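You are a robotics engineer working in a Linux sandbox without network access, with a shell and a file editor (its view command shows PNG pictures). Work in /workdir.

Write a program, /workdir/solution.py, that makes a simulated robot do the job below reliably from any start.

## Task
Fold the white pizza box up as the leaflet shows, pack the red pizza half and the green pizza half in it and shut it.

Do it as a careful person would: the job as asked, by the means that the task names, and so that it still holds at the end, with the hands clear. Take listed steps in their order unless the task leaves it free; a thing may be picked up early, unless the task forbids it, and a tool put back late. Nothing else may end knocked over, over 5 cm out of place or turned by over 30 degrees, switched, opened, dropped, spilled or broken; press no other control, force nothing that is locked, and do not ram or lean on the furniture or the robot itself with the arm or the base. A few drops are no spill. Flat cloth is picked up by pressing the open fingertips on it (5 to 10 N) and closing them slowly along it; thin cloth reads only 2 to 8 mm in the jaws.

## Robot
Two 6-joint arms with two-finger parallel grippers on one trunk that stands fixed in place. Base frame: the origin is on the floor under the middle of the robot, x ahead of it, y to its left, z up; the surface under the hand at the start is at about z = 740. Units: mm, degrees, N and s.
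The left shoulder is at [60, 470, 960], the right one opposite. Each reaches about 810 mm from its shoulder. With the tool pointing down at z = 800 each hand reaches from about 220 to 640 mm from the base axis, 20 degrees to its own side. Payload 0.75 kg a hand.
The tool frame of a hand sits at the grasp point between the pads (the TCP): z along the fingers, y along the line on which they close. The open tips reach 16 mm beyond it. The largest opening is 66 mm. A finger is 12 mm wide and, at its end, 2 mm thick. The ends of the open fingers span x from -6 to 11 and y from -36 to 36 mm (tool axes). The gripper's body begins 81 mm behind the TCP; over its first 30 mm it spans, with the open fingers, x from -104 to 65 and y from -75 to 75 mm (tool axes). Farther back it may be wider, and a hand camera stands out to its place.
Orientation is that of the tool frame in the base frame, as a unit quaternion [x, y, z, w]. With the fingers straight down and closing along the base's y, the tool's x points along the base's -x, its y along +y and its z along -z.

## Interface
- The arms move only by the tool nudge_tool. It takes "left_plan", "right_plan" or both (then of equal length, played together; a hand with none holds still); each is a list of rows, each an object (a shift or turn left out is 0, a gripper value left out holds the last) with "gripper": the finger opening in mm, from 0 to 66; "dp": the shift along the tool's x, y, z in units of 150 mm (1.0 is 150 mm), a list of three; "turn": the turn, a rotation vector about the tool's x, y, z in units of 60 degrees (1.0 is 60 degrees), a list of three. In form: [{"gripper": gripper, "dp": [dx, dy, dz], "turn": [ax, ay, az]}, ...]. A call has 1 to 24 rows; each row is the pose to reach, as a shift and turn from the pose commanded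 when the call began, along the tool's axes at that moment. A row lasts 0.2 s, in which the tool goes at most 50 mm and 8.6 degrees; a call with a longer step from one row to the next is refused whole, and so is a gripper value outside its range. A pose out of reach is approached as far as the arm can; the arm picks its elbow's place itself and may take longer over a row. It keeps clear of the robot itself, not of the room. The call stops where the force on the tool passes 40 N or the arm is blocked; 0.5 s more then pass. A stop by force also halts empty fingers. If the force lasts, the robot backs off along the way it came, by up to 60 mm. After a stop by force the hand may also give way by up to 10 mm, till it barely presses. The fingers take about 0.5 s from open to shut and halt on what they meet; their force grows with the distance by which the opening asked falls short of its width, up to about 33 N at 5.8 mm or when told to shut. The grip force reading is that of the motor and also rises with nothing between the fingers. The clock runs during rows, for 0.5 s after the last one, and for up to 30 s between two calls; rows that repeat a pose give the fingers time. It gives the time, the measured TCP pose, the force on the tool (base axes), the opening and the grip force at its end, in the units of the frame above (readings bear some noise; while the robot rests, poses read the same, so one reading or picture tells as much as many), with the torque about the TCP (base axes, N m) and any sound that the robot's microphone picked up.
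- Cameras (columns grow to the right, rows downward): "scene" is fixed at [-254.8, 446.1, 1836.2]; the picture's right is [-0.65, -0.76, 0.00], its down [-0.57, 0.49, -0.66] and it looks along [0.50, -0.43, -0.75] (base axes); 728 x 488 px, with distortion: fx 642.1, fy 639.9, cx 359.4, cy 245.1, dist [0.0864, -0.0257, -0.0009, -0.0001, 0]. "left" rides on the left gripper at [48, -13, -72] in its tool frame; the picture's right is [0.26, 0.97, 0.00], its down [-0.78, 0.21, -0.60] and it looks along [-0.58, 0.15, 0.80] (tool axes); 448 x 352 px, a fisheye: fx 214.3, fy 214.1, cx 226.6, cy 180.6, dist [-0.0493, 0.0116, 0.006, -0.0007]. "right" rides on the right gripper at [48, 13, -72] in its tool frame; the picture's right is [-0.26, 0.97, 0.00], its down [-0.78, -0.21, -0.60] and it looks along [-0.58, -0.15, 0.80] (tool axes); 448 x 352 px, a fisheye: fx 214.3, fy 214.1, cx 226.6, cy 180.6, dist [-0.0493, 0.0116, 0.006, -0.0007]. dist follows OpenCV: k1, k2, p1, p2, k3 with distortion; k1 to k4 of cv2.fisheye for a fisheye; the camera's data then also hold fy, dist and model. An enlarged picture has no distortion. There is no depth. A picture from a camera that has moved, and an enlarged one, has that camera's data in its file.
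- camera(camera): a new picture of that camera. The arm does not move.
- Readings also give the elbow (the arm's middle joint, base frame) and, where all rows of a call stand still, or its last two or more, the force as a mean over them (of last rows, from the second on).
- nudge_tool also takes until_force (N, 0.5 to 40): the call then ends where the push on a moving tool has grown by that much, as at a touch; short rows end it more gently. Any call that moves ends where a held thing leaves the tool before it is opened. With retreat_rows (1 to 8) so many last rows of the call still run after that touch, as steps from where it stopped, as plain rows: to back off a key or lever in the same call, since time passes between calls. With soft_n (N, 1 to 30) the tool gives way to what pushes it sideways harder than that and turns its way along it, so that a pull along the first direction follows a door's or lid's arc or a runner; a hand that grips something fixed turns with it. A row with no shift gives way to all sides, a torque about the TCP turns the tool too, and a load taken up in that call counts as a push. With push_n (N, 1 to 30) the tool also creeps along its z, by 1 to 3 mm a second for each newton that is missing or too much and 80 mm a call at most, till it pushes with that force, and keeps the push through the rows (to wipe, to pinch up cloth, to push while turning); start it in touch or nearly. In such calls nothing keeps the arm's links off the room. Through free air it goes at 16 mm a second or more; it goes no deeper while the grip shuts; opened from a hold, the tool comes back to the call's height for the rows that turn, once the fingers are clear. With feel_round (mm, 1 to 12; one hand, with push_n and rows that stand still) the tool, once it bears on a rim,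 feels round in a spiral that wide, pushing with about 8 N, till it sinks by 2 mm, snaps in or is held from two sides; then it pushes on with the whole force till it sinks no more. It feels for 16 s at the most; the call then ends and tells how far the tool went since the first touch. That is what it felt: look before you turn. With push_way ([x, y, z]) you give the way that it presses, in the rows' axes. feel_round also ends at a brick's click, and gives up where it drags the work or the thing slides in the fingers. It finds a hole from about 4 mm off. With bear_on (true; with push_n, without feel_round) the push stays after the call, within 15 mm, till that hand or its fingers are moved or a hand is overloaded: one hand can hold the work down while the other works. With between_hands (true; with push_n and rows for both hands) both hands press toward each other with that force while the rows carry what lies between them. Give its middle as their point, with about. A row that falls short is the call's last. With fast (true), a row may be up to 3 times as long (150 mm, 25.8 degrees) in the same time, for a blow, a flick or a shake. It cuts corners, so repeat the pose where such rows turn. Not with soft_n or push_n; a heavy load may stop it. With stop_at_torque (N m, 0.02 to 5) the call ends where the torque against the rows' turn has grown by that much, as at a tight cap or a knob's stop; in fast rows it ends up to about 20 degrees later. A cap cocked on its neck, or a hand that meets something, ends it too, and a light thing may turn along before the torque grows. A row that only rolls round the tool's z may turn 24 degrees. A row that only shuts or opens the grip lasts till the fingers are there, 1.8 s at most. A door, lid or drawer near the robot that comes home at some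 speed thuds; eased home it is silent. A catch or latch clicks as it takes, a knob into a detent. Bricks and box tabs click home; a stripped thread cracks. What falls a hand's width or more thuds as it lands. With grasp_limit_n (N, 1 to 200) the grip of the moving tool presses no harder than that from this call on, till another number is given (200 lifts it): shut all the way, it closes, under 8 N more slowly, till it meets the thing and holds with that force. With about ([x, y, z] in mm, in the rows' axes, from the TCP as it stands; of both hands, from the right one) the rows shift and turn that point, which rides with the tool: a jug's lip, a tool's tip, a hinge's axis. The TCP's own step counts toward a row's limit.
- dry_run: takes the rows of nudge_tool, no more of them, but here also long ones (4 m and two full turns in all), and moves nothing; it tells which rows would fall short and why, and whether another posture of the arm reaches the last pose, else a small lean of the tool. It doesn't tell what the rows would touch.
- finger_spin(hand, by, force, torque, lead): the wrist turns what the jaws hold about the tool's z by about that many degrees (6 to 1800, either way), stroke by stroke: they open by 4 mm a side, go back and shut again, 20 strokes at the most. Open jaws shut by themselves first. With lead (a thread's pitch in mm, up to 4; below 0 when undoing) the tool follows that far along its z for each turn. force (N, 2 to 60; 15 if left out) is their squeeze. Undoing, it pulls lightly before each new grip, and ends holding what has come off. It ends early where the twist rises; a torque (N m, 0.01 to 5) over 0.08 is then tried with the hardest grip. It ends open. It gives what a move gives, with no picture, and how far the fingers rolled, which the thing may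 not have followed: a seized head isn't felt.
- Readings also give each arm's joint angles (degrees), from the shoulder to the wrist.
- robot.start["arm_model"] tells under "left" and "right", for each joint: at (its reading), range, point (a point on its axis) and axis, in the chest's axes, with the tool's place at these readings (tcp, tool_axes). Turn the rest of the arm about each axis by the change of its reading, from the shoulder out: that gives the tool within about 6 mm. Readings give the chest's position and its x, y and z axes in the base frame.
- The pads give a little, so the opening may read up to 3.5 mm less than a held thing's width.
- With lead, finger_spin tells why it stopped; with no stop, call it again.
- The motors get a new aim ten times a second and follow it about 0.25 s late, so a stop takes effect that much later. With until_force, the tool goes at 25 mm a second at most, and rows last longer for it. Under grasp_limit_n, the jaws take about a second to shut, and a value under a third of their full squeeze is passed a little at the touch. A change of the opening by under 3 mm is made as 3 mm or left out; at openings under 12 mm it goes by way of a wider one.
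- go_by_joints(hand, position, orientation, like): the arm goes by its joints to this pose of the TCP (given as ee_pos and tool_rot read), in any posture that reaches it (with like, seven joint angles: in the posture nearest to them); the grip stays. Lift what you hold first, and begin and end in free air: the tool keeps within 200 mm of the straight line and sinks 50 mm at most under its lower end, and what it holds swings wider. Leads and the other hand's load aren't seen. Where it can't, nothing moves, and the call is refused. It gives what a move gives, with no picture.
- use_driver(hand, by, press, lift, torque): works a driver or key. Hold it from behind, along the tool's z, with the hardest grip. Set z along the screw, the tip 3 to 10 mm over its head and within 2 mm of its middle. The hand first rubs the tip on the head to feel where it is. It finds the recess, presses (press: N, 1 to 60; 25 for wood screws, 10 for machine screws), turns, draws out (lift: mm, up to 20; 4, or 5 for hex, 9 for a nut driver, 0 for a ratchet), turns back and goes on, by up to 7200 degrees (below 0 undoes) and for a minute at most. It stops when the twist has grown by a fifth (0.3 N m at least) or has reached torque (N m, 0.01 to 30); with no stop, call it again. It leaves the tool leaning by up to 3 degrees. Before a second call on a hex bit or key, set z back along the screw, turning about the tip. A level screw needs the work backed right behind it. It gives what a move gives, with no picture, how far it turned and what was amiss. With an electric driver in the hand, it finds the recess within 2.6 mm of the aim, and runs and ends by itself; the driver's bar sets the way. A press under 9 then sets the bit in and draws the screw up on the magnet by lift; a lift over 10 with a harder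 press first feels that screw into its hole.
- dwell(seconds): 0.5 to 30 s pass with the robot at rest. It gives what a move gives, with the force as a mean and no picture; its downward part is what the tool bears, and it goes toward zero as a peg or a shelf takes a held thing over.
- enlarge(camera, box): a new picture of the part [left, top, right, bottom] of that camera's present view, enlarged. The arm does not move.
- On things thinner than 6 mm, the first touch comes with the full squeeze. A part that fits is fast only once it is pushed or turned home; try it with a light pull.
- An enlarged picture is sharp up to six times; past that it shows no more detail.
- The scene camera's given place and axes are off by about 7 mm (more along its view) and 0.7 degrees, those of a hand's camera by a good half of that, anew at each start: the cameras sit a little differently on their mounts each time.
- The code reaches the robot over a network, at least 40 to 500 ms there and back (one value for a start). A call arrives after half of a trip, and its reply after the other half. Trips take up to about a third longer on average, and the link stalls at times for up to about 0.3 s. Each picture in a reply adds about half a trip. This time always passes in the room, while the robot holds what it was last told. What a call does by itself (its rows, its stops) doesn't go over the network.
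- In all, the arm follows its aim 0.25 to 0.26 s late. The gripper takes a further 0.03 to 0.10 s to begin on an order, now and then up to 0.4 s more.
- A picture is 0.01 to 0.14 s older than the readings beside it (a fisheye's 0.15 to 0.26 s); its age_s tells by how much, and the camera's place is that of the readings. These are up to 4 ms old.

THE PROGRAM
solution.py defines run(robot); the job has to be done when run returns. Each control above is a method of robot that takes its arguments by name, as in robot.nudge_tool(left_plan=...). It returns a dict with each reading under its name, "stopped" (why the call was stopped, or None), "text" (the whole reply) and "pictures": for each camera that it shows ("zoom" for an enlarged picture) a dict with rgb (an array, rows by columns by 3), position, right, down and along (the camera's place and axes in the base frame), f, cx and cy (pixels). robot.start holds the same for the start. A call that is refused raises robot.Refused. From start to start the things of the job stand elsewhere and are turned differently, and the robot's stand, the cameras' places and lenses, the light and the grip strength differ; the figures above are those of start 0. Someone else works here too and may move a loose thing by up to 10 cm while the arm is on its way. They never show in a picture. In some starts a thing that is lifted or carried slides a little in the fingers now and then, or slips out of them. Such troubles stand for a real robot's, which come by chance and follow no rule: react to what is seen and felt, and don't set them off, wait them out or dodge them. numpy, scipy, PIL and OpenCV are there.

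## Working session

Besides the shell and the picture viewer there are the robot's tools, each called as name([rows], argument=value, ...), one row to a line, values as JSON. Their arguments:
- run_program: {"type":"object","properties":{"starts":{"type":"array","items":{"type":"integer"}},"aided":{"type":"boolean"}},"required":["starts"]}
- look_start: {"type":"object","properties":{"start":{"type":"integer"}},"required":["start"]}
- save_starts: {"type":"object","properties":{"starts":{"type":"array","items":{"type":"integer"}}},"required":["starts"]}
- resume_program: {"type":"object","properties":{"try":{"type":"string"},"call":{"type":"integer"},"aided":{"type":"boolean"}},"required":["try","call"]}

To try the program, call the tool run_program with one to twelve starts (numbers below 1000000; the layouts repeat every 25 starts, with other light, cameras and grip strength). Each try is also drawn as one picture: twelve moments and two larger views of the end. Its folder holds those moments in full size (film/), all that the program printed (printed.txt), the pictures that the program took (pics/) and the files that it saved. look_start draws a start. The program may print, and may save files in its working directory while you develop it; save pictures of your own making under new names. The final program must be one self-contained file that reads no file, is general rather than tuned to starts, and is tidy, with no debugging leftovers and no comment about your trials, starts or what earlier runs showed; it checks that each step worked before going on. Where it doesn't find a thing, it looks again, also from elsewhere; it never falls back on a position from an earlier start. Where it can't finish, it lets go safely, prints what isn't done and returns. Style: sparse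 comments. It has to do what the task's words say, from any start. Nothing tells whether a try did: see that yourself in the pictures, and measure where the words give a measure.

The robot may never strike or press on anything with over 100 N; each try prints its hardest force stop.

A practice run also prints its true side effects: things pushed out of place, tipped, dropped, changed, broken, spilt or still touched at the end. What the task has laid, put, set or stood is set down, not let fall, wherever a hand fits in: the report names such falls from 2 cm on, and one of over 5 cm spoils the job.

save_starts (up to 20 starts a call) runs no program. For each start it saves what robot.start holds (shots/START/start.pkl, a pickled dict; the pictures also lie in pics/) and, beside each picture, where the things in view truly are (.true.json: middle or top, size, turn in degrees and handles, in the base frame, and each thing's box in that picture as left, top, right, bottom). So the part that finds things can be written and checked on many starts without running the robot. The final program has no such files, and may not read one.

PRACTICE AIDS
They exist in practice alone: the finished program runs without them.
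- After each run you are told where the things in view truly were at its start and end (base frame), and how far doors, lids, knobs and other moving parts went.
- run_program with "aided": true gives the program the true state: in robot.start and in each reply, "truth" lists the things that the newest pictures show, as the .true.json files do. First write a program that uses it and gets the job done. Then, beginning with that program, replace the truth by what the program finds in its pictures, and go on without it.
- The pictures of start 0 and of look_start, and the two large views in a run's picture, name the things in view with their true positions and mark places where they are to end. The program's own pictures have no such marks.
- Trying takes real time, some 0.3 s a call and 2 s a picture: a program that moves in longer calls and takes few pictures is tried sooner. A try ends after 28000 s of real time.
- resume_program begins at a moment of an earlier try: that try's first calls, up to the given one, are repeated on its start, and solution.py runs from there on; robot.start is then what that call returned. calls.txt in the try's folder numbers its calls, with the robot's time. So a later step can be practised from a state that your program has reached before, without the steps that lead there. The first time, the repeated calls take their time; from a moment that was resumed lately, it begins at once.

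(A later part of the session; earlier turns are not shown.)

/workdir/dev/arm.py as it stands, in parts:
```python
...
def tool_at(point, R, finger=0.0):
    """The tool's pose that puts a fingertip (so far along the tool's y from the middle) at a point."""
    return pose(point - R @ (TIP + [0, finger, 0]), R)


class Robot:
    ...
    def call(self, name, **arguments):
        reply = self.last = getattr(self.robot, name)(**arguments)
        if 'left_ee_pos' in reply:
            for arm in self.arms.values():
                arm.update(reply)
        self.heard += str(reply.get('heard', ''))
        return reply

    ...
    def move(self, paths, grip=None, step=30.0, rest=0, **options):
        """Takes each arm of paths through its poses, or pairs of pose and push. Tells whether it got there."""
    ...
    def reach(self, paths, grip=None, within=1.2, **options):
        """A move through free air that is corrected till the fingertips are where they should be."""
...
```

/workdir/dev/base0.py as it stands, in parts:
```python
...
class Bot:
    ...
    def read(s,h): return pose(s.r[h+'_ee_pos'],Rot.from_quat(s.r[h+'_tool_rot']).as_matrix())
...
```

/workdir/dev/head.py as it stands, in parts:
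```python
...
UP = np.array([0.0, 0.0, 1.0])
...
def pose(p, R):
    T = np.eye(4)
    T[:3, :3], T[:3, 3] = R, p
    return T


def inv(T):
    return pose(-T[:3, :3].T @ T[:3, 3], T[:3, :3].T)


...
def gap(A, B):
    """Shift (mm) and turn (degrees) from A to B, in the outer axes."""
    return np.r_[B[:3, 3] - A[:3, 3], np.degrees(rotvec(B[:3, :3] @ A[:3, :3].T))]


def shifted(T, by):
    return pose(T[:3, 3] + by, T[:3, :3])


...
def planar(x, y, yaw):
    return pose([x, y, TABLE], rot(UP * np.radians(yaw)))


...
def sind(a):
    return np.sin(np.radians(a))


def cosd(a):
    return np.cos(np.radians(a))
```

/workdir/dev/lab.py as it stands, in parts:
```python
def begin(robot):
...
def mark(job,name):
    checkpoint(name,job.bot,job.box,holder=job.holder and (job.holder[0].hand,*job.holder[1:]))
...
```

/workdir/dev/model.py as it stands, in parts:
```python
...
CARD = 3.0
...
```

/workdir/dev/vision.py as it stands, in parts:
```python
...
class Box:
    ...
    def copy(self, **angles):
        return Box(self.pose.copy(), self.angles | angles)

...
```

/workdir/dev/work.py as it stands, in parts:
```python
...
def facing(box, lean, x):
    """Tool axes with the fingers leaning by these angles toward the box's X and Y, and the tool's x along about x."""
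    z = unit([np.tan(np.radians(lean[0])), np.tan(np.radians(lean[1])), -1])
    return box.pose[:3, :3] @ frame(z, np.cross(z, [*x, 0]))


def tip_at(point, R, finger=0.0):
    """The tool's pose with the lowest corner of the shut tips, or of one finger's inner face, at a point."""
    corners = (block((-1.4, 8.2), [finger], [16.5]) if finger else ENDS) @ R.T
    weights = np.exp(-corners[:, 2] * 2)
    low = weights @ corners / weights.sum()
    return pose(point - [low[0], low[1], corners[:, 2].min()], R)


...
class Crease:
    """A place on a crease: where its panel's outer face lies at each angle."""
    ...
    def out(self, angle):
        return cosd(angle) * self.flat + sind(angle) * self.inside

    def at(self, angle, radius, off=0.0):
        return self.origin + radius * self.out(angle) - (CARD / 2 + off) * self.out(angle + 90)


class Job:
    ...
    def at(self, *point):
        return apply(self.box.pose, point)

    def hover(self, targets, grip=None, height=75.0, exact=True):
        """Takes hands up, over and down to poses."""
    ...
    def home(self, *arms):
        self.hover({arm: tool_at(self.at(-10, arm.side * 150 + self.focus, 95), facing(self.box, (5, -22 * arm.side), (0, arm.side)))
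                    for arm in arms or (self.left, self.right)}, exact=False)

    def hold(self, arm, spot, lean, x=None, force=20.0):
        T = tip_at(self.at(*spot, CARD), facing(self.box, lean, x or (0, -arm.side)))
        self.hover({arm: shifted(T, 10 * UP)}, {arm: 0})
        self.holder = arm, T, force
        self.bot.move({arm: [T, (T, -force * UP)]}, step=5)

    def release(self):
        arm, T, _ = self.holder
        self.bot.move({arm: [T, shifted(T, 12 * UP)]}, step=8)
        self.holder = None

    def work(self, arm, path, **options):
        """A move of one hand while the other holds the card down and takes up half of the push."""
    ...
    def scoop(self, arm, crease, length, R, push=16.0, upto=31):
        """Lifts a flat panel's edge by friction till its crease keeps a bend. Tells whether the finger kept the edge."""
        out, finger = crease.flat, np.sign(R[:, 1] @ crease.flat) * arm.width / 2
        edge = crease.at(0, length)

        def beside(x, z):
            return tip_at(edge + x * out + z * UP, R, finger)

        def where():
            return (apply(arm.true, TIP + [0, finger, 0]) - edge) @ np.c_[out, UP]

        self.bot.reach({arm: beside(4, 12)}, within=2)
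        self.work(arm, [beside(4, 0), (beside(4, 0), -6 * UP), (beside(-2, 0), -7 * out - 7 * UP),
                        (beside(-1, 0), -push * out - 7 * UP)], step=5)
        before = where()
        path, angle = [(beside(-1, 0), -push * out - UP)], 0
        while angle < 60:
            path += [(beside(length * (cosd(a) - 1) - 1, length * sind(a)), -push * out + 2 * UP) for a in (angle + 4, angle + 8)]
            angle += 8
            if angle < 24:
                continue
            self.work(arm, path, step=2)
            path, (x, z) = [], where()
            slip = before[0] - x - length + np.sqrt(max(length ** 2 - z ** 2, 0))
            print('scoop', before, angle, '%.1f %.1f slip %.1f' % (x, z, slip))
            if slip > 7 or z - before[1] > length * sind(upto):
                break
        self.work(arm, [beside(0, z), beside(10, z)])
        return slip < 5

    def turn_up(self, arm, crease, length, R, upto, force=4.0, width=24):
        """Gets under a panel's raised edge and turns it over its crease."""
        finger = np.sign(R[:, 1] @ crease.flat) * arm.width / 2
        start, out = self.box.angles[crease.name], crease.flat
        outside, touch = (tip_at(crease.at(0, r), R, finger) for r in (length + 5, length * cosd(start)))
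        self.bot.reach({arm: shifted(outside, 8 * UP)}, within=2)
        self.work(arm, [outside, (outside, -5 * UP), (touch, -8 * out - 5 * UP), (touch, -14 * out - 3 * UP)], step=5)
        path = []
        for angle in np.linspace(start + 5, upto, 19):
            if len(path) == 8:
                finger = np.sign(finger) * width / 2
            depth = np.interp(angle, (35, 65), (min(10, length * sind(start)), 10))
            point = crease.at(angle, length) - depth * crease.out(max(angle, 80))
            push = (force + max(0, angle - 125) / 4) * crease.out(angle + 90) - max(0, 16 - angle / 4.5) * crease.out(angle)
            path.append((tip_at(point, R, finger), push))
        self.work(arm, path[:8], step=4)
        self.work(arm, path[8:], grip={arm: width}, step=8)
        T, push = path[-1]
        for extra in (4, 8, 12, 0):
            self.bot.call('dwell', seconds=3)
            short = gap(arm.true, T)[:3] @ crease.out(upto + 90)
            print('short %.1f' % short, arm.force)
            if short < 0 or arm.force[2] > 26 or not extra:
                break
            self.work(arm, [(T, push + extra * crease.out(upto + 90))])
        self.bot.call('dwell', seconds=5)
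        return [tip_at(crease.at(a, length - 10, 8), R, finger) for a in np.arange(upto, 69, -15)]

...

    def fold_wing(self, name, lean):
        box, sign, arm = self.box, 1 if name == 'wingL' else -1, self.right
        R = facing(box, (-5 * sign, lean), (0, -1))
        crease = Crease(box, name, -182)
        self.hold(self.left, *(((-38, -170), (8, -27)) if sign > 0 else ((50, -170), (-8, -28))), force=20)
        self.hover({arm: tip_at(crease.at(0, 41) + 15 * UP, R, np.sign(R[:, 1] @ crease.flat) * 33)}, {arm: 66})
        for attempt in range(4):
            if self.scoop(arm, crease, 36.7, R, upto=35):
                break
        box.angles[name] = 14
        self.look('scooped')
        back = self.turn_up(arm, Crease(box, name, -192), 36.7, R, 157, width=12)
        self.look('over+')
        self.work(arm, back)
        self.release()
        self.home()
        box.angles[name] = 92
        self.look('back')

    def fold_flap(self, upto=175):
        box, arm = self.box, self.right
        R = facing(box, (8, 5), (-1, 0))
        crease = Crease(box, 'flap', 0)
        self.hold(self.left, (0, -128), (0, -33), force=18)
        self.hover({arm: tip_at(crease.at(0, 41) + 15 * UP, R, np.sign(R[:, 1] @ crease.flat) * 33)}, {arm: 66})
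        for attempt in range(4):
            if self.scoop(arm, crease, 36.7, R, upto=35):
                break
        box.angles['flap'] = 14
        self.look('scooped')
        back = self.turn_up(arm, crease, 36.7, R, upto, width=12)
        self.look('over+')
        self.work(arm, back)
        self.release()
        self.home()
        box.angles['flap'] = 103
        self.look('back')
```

resume_program(try="040_start9", call=204, aided=true)

```text
start 9: the program ran to its end; ended at 707 s after 154 calls; force stops 0; side effects: none; picture: runs/044_start9/film.png
truly, at the start (base frame, mm): white pizza box middle [383.0, 38.0, 741.0], turned 174.0 degrees; red pizza half middle [574.0, 71.0, 756.0], turned 92.0 degrees; white pizza box inside top [383.0, 36.0, 743.0], turned 174.0 degrees; green pizza half middle [576.0, -19.0, 756.0], turned -88.0 degrees; white pizza box lid middle [364.0, -139.0, 741.0], turned to 0.0 degrees (shut 90.0, open 0.0); white pizza box lid flap middle [355.0, -221.0, 741.0], turned to 0.0 degrees (shut 90.0, open 0.0); white pizza box left lid wing middle [452.0, -152.0, 741.0], turned to 0.0 degrees (shut 90.0, open 0.0); white pizza box right front ear middle [295.0, 142.0, 741.0], turned to -0.0 degrees (shut 90.0, open 0.0); white pizza box right lid wing middle [275.0, -132.0, 741.0], turned to 0.0 degrees (shut 90.0, open 0.0); white pizza box back wall middle [373.0, -53.0, 741.0], turned to -0.0 degrees (shut 90.0, open 0.0); white pizza box front wall middle [393.0, 129.0, 741.0], turned to -0.0 degrees (shut 90.0, open 0.0); white pizza box wall top middle [396.0, 155.0, 741.0], turned to -0.0 degrees (shut 90.0, open 0.0); white pizza box right side middle [284.0, 49.0, 741.0], turned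 to -0.0 degrees (shut 90.0, open 0.0); white pizza box inner wall middle [399.0, 180.0, 741.0], turned to 0.0 degrees (shut 90.0, open 0.0); white pizza box left back ear middle [471.0, -63.0, 741.0], turned to 0.0 degrees (shut 90.0, open 0.0); white pizza box right back ear middle [275.0, -42.0, 741.0], turned to 0.0 degrees (shut 90.0, open 0.0)
truly, at the end (base frame, mm): white pizza box middle [361.0, 101.0, 742.0], turned -179.0 degrees; red pizza half middle [574.0, 71.0, 756.0], turned 92.0 degrees; white pizza box inside top [361.0, 99.0, 743.0], turned -179.0 degrees; green pizza half middle [576.0, -19.0, 756.0], turned -88.0 degrees; white pizza box wall top middle [361.0, 167.0, 787.0], turned to 90.3 degrees (shut 90.0, open 0.0); white pizza box right side middle [285.0, 100.0, 764.0], turned to 90.5 degrees (shut 90.0, open 0.0); white pizza box inner wall middle [361.0, 163.0, 764.0], turned to 88.8 degrees (shut 90.0, open 0.0); white pizza box right back ear middle [311.0, 36.0, 764.0], turned to 93.2 degrees (shut 90.0, open 0.0); white pizza box front wall middle [361.0, 170.0, 764.0], turned to 89.4 degrees (shut 90.0, open 0.0); white pizza box lid flap middle [364.0, -154.0, 755.0], turned to 47.9 degrees (shut 90.0, open 0.0); white pizza box left back ear middle [413.0, 36.0, 763.0], turned to 90.3 degrees (shut 90.0, open 0.0); white pizza box left side middle [437.0, 101.0, 764.0], turned to 91.6 degrees (shut 90.0, open 0.0); white pizza box back wall middle [362.0, 9.0, 742.0], turned to -0.0 degrees (shut 90.0, open 0.0); white pizza box lid middle [363.0, -78.0, 742.0], turned to 0.0 degrees (shut 90.0, open 0.0); white pizza box right lid wing middle [289.0, -81.0, 758.0], turned to 82.4 degrees (shut 90.0, open 0.0); white pizza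 box left lid wing middle [437.0, -80.0, 758.0], turned to 83.3 degrees (shut 90.0, open 0.0)
truly, parts that move: white pizza box lid turns from 90 (shut) to 0 (open) degrees: 0 at the start, 0 to 0.2 on the way, 0 at the end; white pizza box lid flap turns from 90 (shut) to 0 (open) degrees: 0 at the start, 0 to 86.5 on the way, 47.9 at the end; white pizza box left lid wing turns from 90 (shut) to 0 (open) degrees: 0 at the start, 0 to 172 on the way, 83.3 at the end; white pizza box right front ear turns from 90 (shut) to 0 (open) degrees: -0 at the start, -0 to 92.9 on the way, 89.6 at the end; white pizza box right lid wing turns from 90 (shut) to 0 (open) degrees: 0 at the start, 0 to 171 on the way, 82.4 at the end; white pizza box back wall turns from 90 (shut) to 0 (open) degrees: -0 at the start, -0.1 to -0 on the way, -0 at the end; white pizza box front wall turns from 90 (shut) to 0 (open) degrees: -0 at the start, -0 to 90.6 on the way, 89.4 at the end; white pizza box wall top turns from 90 (shut) to 0 (open) degrees: -0 at the start, -0 to 98.1 on the way, 90.3 at the end
 8.4] F[ 7. -7. -1.] w26 | r [ -3.4 -19.6   5.5] F[-4. -4. 20.] w0 
shut 0 23 N+ | box [ 0. -1.] -0 top=72.8 inner=99.2 | l [ 0.7 62.5  9.2] F[ 2. -1. -1.] w14 | r [ -3.3 -19.9   5.5] F[-3. -2. 17.] w0 
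shut 0 28 N+ | box [0. 0.] -0 front=89.9 top=70.7 inner=109.4 | l [ 0.3 65.5  9.1] F[ 7. -8. -6.] w9 | r [ -3.3 -19.    5.6] F[-6. -4. 17.] w0 
down+ | box [1. 0.] -0 top=80.6 inner=99.9 | l [ 1.4 66.3  8.3] F[ 2. -2. 32.] w9 | r [ -2.8 -18.9   5.4] F[ 1. -1. 17.] w0 click, click
press+ | box [0. 0.] -0 front=90.6 top=89.1 inner=89.9 | l [-1.5 61.9 46.9] F[ 1. -1. 16.] w0 | r [  -8.9 -169.2   97.7] F[ 6.  7. -3.] w0 
press+ | box [0. 0.] -0 top=89.8 inner=89.2 | l [-1.4 62.  46.9] F[-3.  3. 24.] w0 | r [  -8.9 -169.2   97.7] F[ 6.  6. -2.] w0 
press+ | box [0. 0.] -0  | l [-1.2 62.2 47. ] F[-0. -1. 36.] w0 | r [  -8.9 -169.2   97.7] F[ 6.  7. -2.] w0 
! | box [0. 0.] -0 front=89.4 top=90.3 inner=88.8 fearL=89.6 fearR=89.6 bearL=90.4 bearR=93.3 
slide [-8.2 79.   0.   0.   0.   1. ]
 | box [-6.1 64.9] 2  
slide [-3.2 14.   0.   0.   0.  -1. ]
 | box [-3.8  9.1] 0  
slide [ 0.8  5.   0.   0.   0.  -1. ]
 | box [0. 0.] 0  
scoop [-1.7  1.5] 24 -4.6 15.9 slip -0.7
scoop [-1.7  1.5] 32 -39.4 30.2 slip 21.9
scoop [-2.7  1.4] 24 -8.9 19.0 slip 1.0
scoop [-2.7  1.4] 32 -22.2 28.8 slip 5.6
scoop [-18.6   2.8] 24 -26.4 20.2 slip 1.7
scoop [-18.6   2.8] 32 -28.9 24.7 slip 0.6
scooped | box [ 1. -0.] 0 wingR=37.4 
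short -7.2 [-2.9 -0.1  5. ]
over+ | box [-0. -1.] 1 wingR=171.0 | l [  50.5 -172.3    4.3] F[-4.  8. 20.] w0 | r [ -39.7 -189.5    7.9] F[-3.  0.  5.] w12 
back | box [-1.  0.] -1 wingR=82.3 
scoop [0.5 1.3] 24 -2.3 13.3 slip 0.3
scoop [0.5 1.3] 32 -4.6 18.8 slip -0.0
scoop [0.5 1.3] 40 -41.5 15.5 slip 38.6
scoop [1.5 1.4] 24 -4.0 14.4 slip 2.6
scoop [1.5 1.4] 32 -7.2 19.9 slip 2.8
scoop [1.5 1.4] 40 -11.2 23.9 slip 3.8
scooped | box [ 2. -1.] 0 wingL=28.3 
short -8.9 [ 6.   1.1 13.3]
over+ | box [ 1. -1.] -1 wingL=172.0 | l [ -38.4 -173.7    4.3] F[-0. -2. 18.] w0 | r [  37.5 -186.6    7.9] F[ 6.  1. 14.] w12 
back | box [0. 0.] 0  
scoop [-0.4  1. ] 24 -5.8 20.1 slip -0.5
scoop [-0.4  1. ] 32 -17.5 32.2 slip -1.9
scooped | box [-1.  1.] 1 flap=30.3 wingL=83.2 
short -3.0 [-8.9 -8.1 26.7]
over+ | box [0. 0.] 0 flap=62.5 | l [  -0.8 -133.1    4.9] F[-1. -0. 20.] w0 | r [  -7.5 -212.     3.4] F[-10.  -7.  27.] w12 
back | box [0. 0.] 0 flap=47.9 
! | box [0. 0.] 0 front=89.4 top=90.3 inner=88.8 flap=47.9 sideR=90.5 bearL=90.3 bearR=93.2 wingL=83.3 wingR=82.4
```

```bash
cd /workdir
python3 - <<'E'
s=open('/workdir/dev/work.py').read()
a=s.index("        path = []\n        for angle in np.linspace(start + 5")
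b=s.index("        T, push = path[-1]")
s=s[:a]+'''
        def behind(angle):
            depth = np.interp(angle, (35, 65), (min(10, length * sind(start)), 10))
            point = crease.at(angle, length) - depth * crease.out(max(angle, 80))
            push = (force + max(0, angle - 125) / 6) * crease.out(angle + 90) - max(0, 16 - angle / 4.5) * crease.out(angle)
            return tip_at(point, R, finger), push

        self.work(arm, [behind(a) for a in np.linspace(min(start + 5, 70), 70, 9)], step=4)
        self.work(arm, [(arm.goal, arm.push)], grip={arm: width}, rest=2)
        shift = abs(finger) - width / 2
        finger = np.sign(finger) * width / 2
        start = np.degrees(np.arctan2(length * sind(70) - 10, length * cosd(70) - shift))
        path = [behind(a) for a in np.linspace(start + 8, upto, 9)]
        self.work(arm, path, step=6)
'''+s[b:]
s=s.replace("        return [tip_at(crease.at(a, length - 10, 8), R, finger) for a in np.arange(upto, 69, -15)]","        return [shifted(T, 10 * UP), shifted(T, 50 * UP)]")
s=s.replace("""            if slip > 7 or z - before[1] > length * sind(upto):
                break
""","""            if slip > 7:
                break
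            risen = np.degrees(np.arcsin(min(1, (z - before[1]) / length)))
            if risen > upto:
                break
""").replace("path, angle = [(beside(-1, 0), -push * out - UP)], 0","path, angle, risen = [(beside(-1, 0), -push * out - UP)], 0, 0").replace("return slip < 5","return risen > upto - 7")
s=s.replace("R, upto=35):","R, upto=30):").replace("36.7, R, 157, width=12","36.7, R, 152, width=12").replace("def fold_flap(self, upto=175)","def fold_flap(self, upto=170)")
s+='''
    def behind_lid(self, back, lid, radius, lean=30, force=2.0):
        crease = Crease(self.box.copy(back=back), 'lid', 0)
        R = facing(self.box, (5, lean), (-1, 0))
        return tool_at(crease.at(lid, radius, 1), R), force * crease.out(lid + 90)

    def raise_back(self):
        box, arm = self.box, self.right
        R = facing(box, (8, 5), (-1, 0))
        crease = Crease(box, 'lid', 0)
        self.hold(self.left, (0, -8), (0, -28), force=18)
        self.hover({arm: tip_at(crease.at(0, 134) + 15 * UP, R, np.sign(R[:, 1] @ crease.flat) * 33)}, {arm: 66})
        self.scoop(arm, crease, 129.5, R, 12, 33)
        self.look('scooped')
        R = facing(box, (5, 33), (-1, 0))
        self.hover({arm: tip_at(crease.at(0, 145) + 3 * UP, R)}, {arm: 0}, height=30)
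        self.work(arm, [tip_at(crease.at(0, 122) + 3 * UP, R)] + [self.behind_lid(.65 * a, .35 * a, 112, 33) for a in range(10, 111, 10)], step=12)
        self.bot.call('dwell', seconds=4)
        self.look('up+')
        self.work(arm, [self.behind_lid(.65 * a, .35 * a, 112, 33, 0)[0] for a in range(100, 39, -15)], step=20)
        self.look('back+')

    def shut(self):
        box, arm = self.box, self.right
        self.hold(self.left, (0, 66), (0, -25), force=16, height=48)
        self.work(arm, [self.behind_lid(.65 * a, .35 * a, 112, 33) for a in range(50, 91, 10)], step=12)
        for back, lid, radius, lean in ((75, 28, 85, 33), (88, 32, 55, 30), (90, 40, 55, 28), (90, 50, 60, 25), (90, 60, 70, 20),
                                        (90, 70, 80, 20), (90, 76, 85, 20), (90, 82, 90, 20), (90, 90, 95, 20)):
            self.work(arm, [self.behind_lid(back, lid, radius, lean, 3)], step=6)
            self.look('lid %d+' % lid, 'left' if lid in (40, 70, 90) else None)
        self.work(arm, [self.behind_lid(90, 90, 100, 20, 12)], step=6, rest=10)
        self.look('press+')
        self.work(arm, [self.behind_lid(90, 90, 100, 20, 0), shifted(arm.goal, 50 * UP)], step=6)
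        self.look('free+')
'''
s=s.replace("def hold(self, arm, spot, lean, x=None, force=20.0):\n        T = tip_at(self.at(*spot, CARD)","def hold(self, arm, spot, lean, x=None, force=20.0, height=CARD):\n        T = tip_at(self.at(*spot, height)")
open('/workdir/dev/work.py','w').write(s)
E
cat > dev/e13.py <<'E'
def run(robot):
    job=begin(robot); bot=job.bot; L,R=bot.left,bot.right
    job.focus=-160; job.look('','right')
    job.fold_wing('wingR',12); job.fold_wing('wingL',22); mark(job,'wings')
    job.fold_flap(); mark(job,'flap'); job.look('!','scene')
    job.raise_back(); job.release(); mark(job,'back')
    job.shut(); job.release(); job.focus=-20; job.home(); job.look('!','left')
E
./mk @044/slid work dbg lab e13 && python3 fake.py | uniq
```

```text
044_start9 [['246', '469.5', 's', 'dwell']]
mark wings
  ** turn_up:832<fold_flap:987<run:1128 gap 7 cam-rail
  ** fold_flap:989<run:1128 gap 8 cam-rail
  ** home:755<fold_flap:991<run:1128 gap 7 cam-rail
mark flap
mark back
  ** shut:1022<run:1130 gap 5 cam-rail
  ** shut:1022<run:1130 gap 0 cam-rail
  ** shut:1024<run:1130 gap 0 cam-rail
  ** shut:1026<run:1130 gap 0 cam-rail right stretched right MISS q=[61. 70. 15.  8. 76. 61.]
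  ** release:766<run:1130 gap 7 cam-f+
  ** home:755<run:1130 right stretched right MISS q=[61. 70. 11.  8. 79. 62.]
  ** home:755<run:1130 gap 5 cam-rail
```

```bash
cd /workdir && python3 - <<'E'
s=open('/workdir/dev/work.py').read()
s=s.replace("    def fold_wing(self, name, lean):",'''    def carry(self, target):
        """Takes the tray by its front wall and slides it to a new place."""
        arm = self.left
        T = tool_at(self.at(0, 65.5, 22), facing(self.box, (5, -2), (-1, 0)))
        self.hover({arm: shifted(T, 40 * UP)}, {arm: 30})
        self.bot.reach({arm: T})
        self.bot.move({arm: T}, {arm: 5}, rest=4)
        T = target @ inv(self.box.pose) @ T
        self.bot.reach({arm: T}, step=10)
        self.bot.move({arm: T}, {arm: 30}, rest=3)
        self.bot.move({arm: shifted(T, 50 * UP)})
        self.box.pose = target
        self.look('carried')

    def fold_wing(self, name, lean):''')
s=s.replace("self.hold(self.left, (0, 66), (0, -25), force=16, height=48)","self.hold(self.left, (0, 68), (0, -33), force=14, height=48)")
s=s.replace("(90, 40, 55, 28), (90, 50, 60, 25), (90, 60, 70, 20),","(90, 40, 55, 30), (90, 50, 60, 30), (90, 60, 70, 30),").replace("(90, 70, 80, 20), (90, 76, 85, 20), (90, 82, 90, 20), (90, 90, 95, 20)","(90, 70, 75, 30), (90, 76, 80, 30), (90, 82, 80, 30), (90, 90, 80, 30)").replace("90, 90, 100, 20,","90, 90, 80, 30,")
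s=s.replace("        self.work(arm, [self.behind_lid(.65 * a, .35 * a, 112, 33) for a in range(50, 91, 10)], step=12)","        self.hover({arm: shifted(self.behind_lid(26, 14, 112, 33)[0], self.box.pose[:3, 1] * -30)}, {arm: 0}, height=30)\n        self.work(arm, [self.behind_lid(.65 * a, .35 * a, 112, 33) for a in range(40, 91, 10)], step=12)")
open('/workdir/dev/work.py','w').write(s)
E
sed -i "s/job.raise_back(); job.release(); mark/job.raise_back(); job.release(); job.bot.move({R:shifted(R.goal,[0,-150,20])}); job.carry(planar(366,0,0)); mark/" dev/e13.py;  ./mk @044/slid work dbg lab e13 && python3 fake.py | uniq
```

```text
044_start9 [['246', '469.5', 's', 'dwell']]
mark wings
  ** turn_up:832<fold_flap:1001<run:1143 gap 7 cam-rail
  ** fold_flap:1003<run:1143 gap 8 cam-rail
  ** home:755<fold_flap:1005<run:1143 gap 7 cam-rail
mark flap
mark back
```

resume_program(try="044_start9", call=246, aided=true)

```text
start 9: the program ran to its end; ended at 795 s after 163 calls; force stops 0; side effects: none; picture: runs/045_start9/film.png
truly, at the start (base frame, mm): white pizza box middle [383.0, 38.0, 741.0], turned 174.0 degrees; red pizza half middle [574.0, 71.0, 756.0], turned 92.0 degrees; white pizza box inside top [383.0, 36.0, 743.0], turned 174.0 degrees; green pizza half middle [576.0, -19.0, 756.0], turned -88.0 degrees; white pizza box lid middle [364.0, -139.0, 741.0], turned to 0.0 degrees (shut 90.0, open 0.0); white pizza box lid flap middle [355.0, -221.0, 741.0], turned to 0.0 degrees (shut 90.0, open 0.0); white pizza box left lid wing middle [452.0, -152.0, 741.0], turned to 0.0 degrees (shut 90.0, open 0.0); white pizza box right front ear middle [295.0, 142.0, 741.0], turned to -0.0 degrees (shut 90.0, open 0.0); white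 pizza box right lid wing middle [275.0, -132.0, 741.0], turned to 0.0 degrees (shut 90.0, open 0.0); white pizza box back wall middle [373.0, -53.0, 741.0], turned to -0.0 degrees (shut 90.0, open 0.0); white pizza box front wall middle [393.0, 129.0, 741.0], turned to -0.0 degrees (shut 90.0, open 0.0); white pizza box wall top middle [396.0, 155.0, 741.0], turned to -0.0 degrees (shut 90.0, open 0.0); white pizza box right side middle [284.0, 49.0, 741.0], turned to -0.0 degrees (shut 90.0, open 0.0); white pizza box inner wall middle [399.0, 180.0, 741.0], turned to 0.0 degrees (shut 90.0, open 0.0); white pizza box left back ear middle [471.0, -63.0, 741.0], turned to 0.0 degrees (shut 90.0, open 0.0); white pizza box right back ear middle [275.0, -42.0, 741.0], turned to 0.0 degrees (shut 90.0, open 0.0)
truly, at the end (base frame, mm): white pizza box middle [360.0, 2.0, 741.0], turned -180.0 degrees; red pizza half middle [574.0, 71.0, 756.0], turned 92.0 degrees; green pizza half middle [576.0, -19.0, 756.0], turned -88.0 degrees; white pizza box wall top middle [360.0, 69.0, 787.0], turned to 89.4 degrees (shut 90.0, open 0.0); white pizza box lid middle [360.0, -76.0, 839.0], turned to 54.2 degrees (shut 90.0, open 0.0); white pizza box front wall middle [360.0, 72.0, 764.0], turned to 89.4 degrees (shut 90.0, open 0.0); white pizza box inner wall middle [360.0, 65.0, 764.0], turned to 89.7 degrees (shut 90.0, open 0.0); white pizza box back wall middle [360.0, -80.0, 759.0], turned to 52.3 degrees (shut 90.0, open 0.0); white pizza box lid flap middle [360.0, -42.0, 891.0], turned to 102.8 degrees (shut 90.0, open 0.0); white pizza box right back ear middle [309.0, -64.0, 764.0], turned to 88.5 degrees (shut 90.0, open 0.0); white pizza box right side middle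 [284.0, 2.0, 764.0], turned to 90.5 degrees (shut 90.0, open 0.0); toy serving board middle [575.0, 26.0, 744.0], turned -88.0 degrees; pizza box leaflet middle [792.0, 44.0, 873.0], turned -92.0 degrees
truly, parts that move: white pizza box lid turns from 90 (shut) to 0 (open) degrees: 0 at the start, 0 to 92.9 on the way, 54.2 at the end; white pizza box lid flap turns from 90 (shut) to 0 (open) degrees: 0 at the start, 0 to 172 on the way, 102.8 at the end; white pizza box left lid wing turns from 90 (shut) to 0 (open) degrees: 0 at the start, 0 to 172 on the way, 102.7 at the end; white pizza box right front ear turns from 90 (shut) to 0 (open) degrees: -0 at the start, -0 to 92.9 on the way, 89.6 at the end; white pizza box right lid wing turns from 90 (shut) to 0 (open) degrees: 0 at the start, 0 to 159.1 on the way, 94.7 at the end; white pizza box back wall turns from 90 (shut) to 0 (open) degrees: -0 at the start, -0.1 to 90.7 on the way, 52.3 at the end; white pizza box front wall turns from 90 (shut) to 0 (open) degrees: -0 at the start, -0 to 90.6 on the way, 89.4 at the end; white pizza box wall top turns from 90 (shut) to 0 (open) degrees: -0 at the start, -0 to 98.1 on the way, 89.4 at the end
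 [ -40.  -174.     4.2] F[-3. -0. 17.] w0 | r [  37.4 -189.1    8.2] F[ 3. -1.  5.] w12 
back | box [0. 0.] -0  
scoop [-0.4  1. ] 24 -5.7 18.9 slip 0.1
scoop [-0.4  1. ] 32 -15.2 30.0 slip -0.7
scooped | box [-0.  1.] 1 flap=26.9 wingL=102.9 
short -1.9 [-5.3 -8.  17.7]
over+ | box [0. 0.] 0 flap=172.0 | l [  -1.3 -133.     5.1] F[ 2. -2. 18.] w0 | r [  -1.2 -211.     6.9] F[-5. -7. 17.] w12 
back | box [0. 0.] 0  
! | box [0. 0.] 0 front=89.4 top=90.3 inner=88.8 flap=103.0 sideL=91.6 sideR=90.5 bearL=90.3 bearR=93.2 wingL=102.8 wingR=94.7 
scoop [-1.1  0.8] 24 -14.3 57.5 slip -0.3
scoop [-1.1  0.8] 32 -27.5 77.4 slip 0.7
scooped | box [0. 1.] 0 lid=9.8 
up+ | box [0. 1.] 0 back=66.1 lid=45.3 | l [  0.7 -11.8   4.7] F[-0.  3. 13.] w0 | r [ -2.5 -47.4 149.6] F[ -6. -10.  -1.] w0 
back+ | box [0. 0.] 0 back=31.7 lid=22.7 | l [  0.7 -12.8   4.7] F[-1.  2. 15.] w0 | r [   3.5 -196.6   92.9] F[1. 2. 3.] w0 
carried | box [ 0.2 -1. ] 0 top=89.4 inner=89.7 back=30.5 lid=22.0 
lid 28+ | box [0. 0.] 0 front=90.2 back=68.7 lid=38.2 | l [ 0.4 64.8 49. ] F[ 2. -0.  8.] w0 | r [ -3.8 -62.2 128.7] F[-5. -8.  1.] w0 
lid 32+ | box [0. 0.] 0 back=82.8 lid=42.1 | l [ 0.4 64.7 49. ] F[ 2. -1.  8.] w0 | r [ -2.8 -43.1  94.7] F[-6. -7.  2.] w0 
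lid 40+ | box [0. 0.] 0 back=88.4 | l [ 0.4 64.6 48.9] F[ 4. -1.  9.] w0 | r [ -1.9 -36.   90.1] F[-5. -8.  2.] w0 
lid 50+ | box [0. 0.] 0 front=89.8 back=90.6 lid=49.1 | l [ 0.4 65.  49. ] F[-2.  3. 10.] w0 | r [ -1.8 -27.2  83.9] F[ -5. -10.   2.] w0 
lid 60+ | box [0. 0.] 0 lid=60.6 | l [ 0.3 65.7 48.9] F[-1.  1.  8.] w0 | r [ -1.3 -12.2  79.2] F[-6. -9.  2.] w0 
lid 70+ | box [0. 0.] 0 lid=71.0 | l [ 0.3 65.9 48.9] F[-2.  2. 10.] w0 | r [-0.9 -2.5 70.7] F[ -6. -10.   3.] w0 
lid 76+ | box [0. 0.] 0 lid=78.0 | l [ 0.3 65.9 48.9] F[-1.  3.  9.] w0 | r [-1.2  5.2 63.9] F[-5. -8.  3.] w0 
lid 82+ | box [0. 0.] 0 front=89.9 lid=84.3 | l [ 0.3 65.3 48.8] F[-2.  4. 10.] w0 | r [-1.5  7.2 55.4] F[-6. -7.  3.] w0 
lid 90+ | box [0. 0.] 0 lid=92.2 | l [ 0.4 65.4 48.7] F[ 2.  0. 10.] w0 | r [-1.4  8.2 45.1] F[-5. -7.  5.] w0 
press+ | box [0. 0.] 0 lid=92.9 flap=103.6 bearL=91.9 | l [ 0.6 65.4 48.7] F[ 4. -1. 10.] w0 | r [-1.2  9.3 43.6] F[ 2.  3. 13.] w0 
free+ | box [0. 0.] 0 back=83.1 lid=67.2 flap=102.8 bearL=89.9 bearR=89.2 | l [ 0.4 65.6 48.7] F[-0.  2.  9.] w0 | r [-1.7  9.2 95.9] F[-0. -1. -5.] w0 
! | box [0. 0.] 0 front=89.4 top=89.4 inner=89.7 back=52.3 lid=54.2 flap=102.8 sideR=90.5 bearL=89.8 bearR=88.5 wingL=102.7 wingR=94.7
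```

```bash
cd /workdir
python3 - <<'E'
s=open('/workdir/dev/work.py').read()
a=s.index("        self.work(arm, [(arm.goal, arm.push)], grip={arm: width}, rest=2)")
b=s.index("        self.bot.call('dwell', seconds=5)\n        return")
s=s[:a]+'''        self.work(arm, [(arm.goal, arm.push)], grip={arm: width}, rest=2)
        shift = abs(finger) - width / 2
        finger = np.sign(finger) * width / 2
        start = np.degrees(np.arctan2(length * sind(70) - 10, length * cosd(70) - shift))
        path = [behind(a) for a in np.linspace(start + 8, upto, 9)]
        self.work(arm, path, step=6)
        T, push = path[-1]
        for extra in range(2, 21, 2):
            short = gap(arm.true, T)[:3] @ crease.out(upto + 90)
            print('short %.1f' % short, arm.force)
            if short < 1 or arm.force[2] > 26:
                break
            self.work(arm, [(T, push + extra * crease.out(upto + 90))], rest=6)
'''+s[b:]
s=s.replace("(force + max(0, angle - 125) / 6) * crease.out(angle + 90)","force * crease.out(angle + 90)")
s=s.replace("def fold_flap(self, upto=170)","def fold_flap(self, upto=98)").replace("crease, 36.7, R, upto, width=12)","crease, 36.7, R, upto, width=66)").replace("box.angles['flap'] = 103","box.angles['flap'] = 57")
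s=s.replace("        return [shifted(T, 10 * UP), shifted(T, 50 * UP)]","        away = shifted(T, (upto < 120) * 25 * out)\n        return [away, shifted(away, 10 * UP), shifted(away, 50 * UP)]")
s=s.replace("def behind_lid(self, back, lid, radius, lean=30, force=2.0):","def behind_lid(self, back, lid, radius, lean=30, force=2.0, finger=0):").replace("return tool_at(crease.at(lid, radius, 1), R), force","return tool_at(crease.at(lid, radius, 1), R, finger), force")
a=s.index("    def shut(self):")
s=s[:a]+'''    def cupping(self, lid, lean):
        """The open right hand with one fingertip behind the back wall and the other on the lid."""
        reach = 66 * cosd(lean) - 1.5
        return self.behind_lid(90, lid, reach / sind(lid), lean, 2, 33)

    def shut(self):
        box, arm, left = self.box, self.right, self.left
        self.hold(left, (0, 68), (0, -33), force=14, height=48)
        self.hover({arm: shifted(self.behind_lid(26, 14, 112, 33, 0, 33)[0], box.pose[:3, 1] * -30)}, {arm: 66}, height=30)
        steps = [(.65 * a, .35 * a, 112) for a in range(40, 91, 10)] + [(75, 28, 85), (88, 32, 55), (90, 40, 55), (90, 50, 55), (90, 58, 57)]
        self.work(arm, [self.behind_lid(*step, 33, 3, 33) for step in steps] + [self.cupping(63, 33)], step=8)
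        self.look('cup+')
        self.release()
        R = facing(box, (5, -25), (-1, 0))

        def tucking(lid, flap, radius, force=0.0):
            crease = Crease(box.copy(back=90, lid=lid), 'flap', 0)
            return tool_at(crease.at(flap, 36.7, 2) + (36.7 - radius) * UP, R), -force * box.pose[:3, 1]

        start = tool_at(self.at(0, 98, 60), R)
        self.bot.move({left: shifted(left.goal, 30 * box.pose[:3, 1])})
        self.bot.reach({left: start})
        self.look('ready+', 'left')
        mark(self, 'ready')
        for flap in (65, 80, 95, 105):
            self.bot.move({left: tucking(63, flap, 45, (flap - 55) / 12)}, step=4)
            self.look('flap %d+' % flap)
        for lid, radius in ((68, 42), (72, 37), (76, 30), (80, 22)):
            self.bot.move({left: tucking(lid, 104, radius, 4), arm: self.cupping(lid, 33 - (lid - 63) / 3)}, step=3)
            self.look('lid %d+' % lid, 'left' if lid == 76 else None)
        self.bot.move({left: [shifted(left.goal, 30 * box.pose[:3, 1] + 10 * UP)]}, step=8)
        self.bot.move({arm: [self.cupping(90, 24), (self.cupping(90, 24)[0], -10 * UP)]}, step=3, rest=10)
        self.look('press+')
        self.bot.move({arm: [self.cupping(90, 24)[0], shifted(arm.goal, 10 * UP - 10 * box.pose[:3, 1]), shifted(arm.goal, 60 * UP - 20 * box.pose[:3, 1])]}, step=6)
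        self.look('free+')
        self.bot.call('dwell', seconds=30)
        self.look('later')
'''
open('/workdir/dev/work.py','w').write(s)
E
cat > dev/e13.py <<'E'
def run(robot):
    job=begin(robot); bot=job.bot; L,R=bot.left,bot.right
    job.focus=-160; job.look('','right')
    job.fold_flap(); mark(job,'flap'); job.look('!','scene')
    job.raise_back(); job.release(); job.bot.move({R:shifted(R.goal,[0,-150,20])}); job.carry(planar(366,0,0)); mark(job,'back')
    job.shut(); job.focus=-20; job.home(); job.look('!','left')
E
./mk @045/wings work dbg lab e13 && python3 fake.py | uniq
```

```text
045_start9 [['311', '602.7', 's', 'dwell']]
mark flap
mark back
mark ready
```

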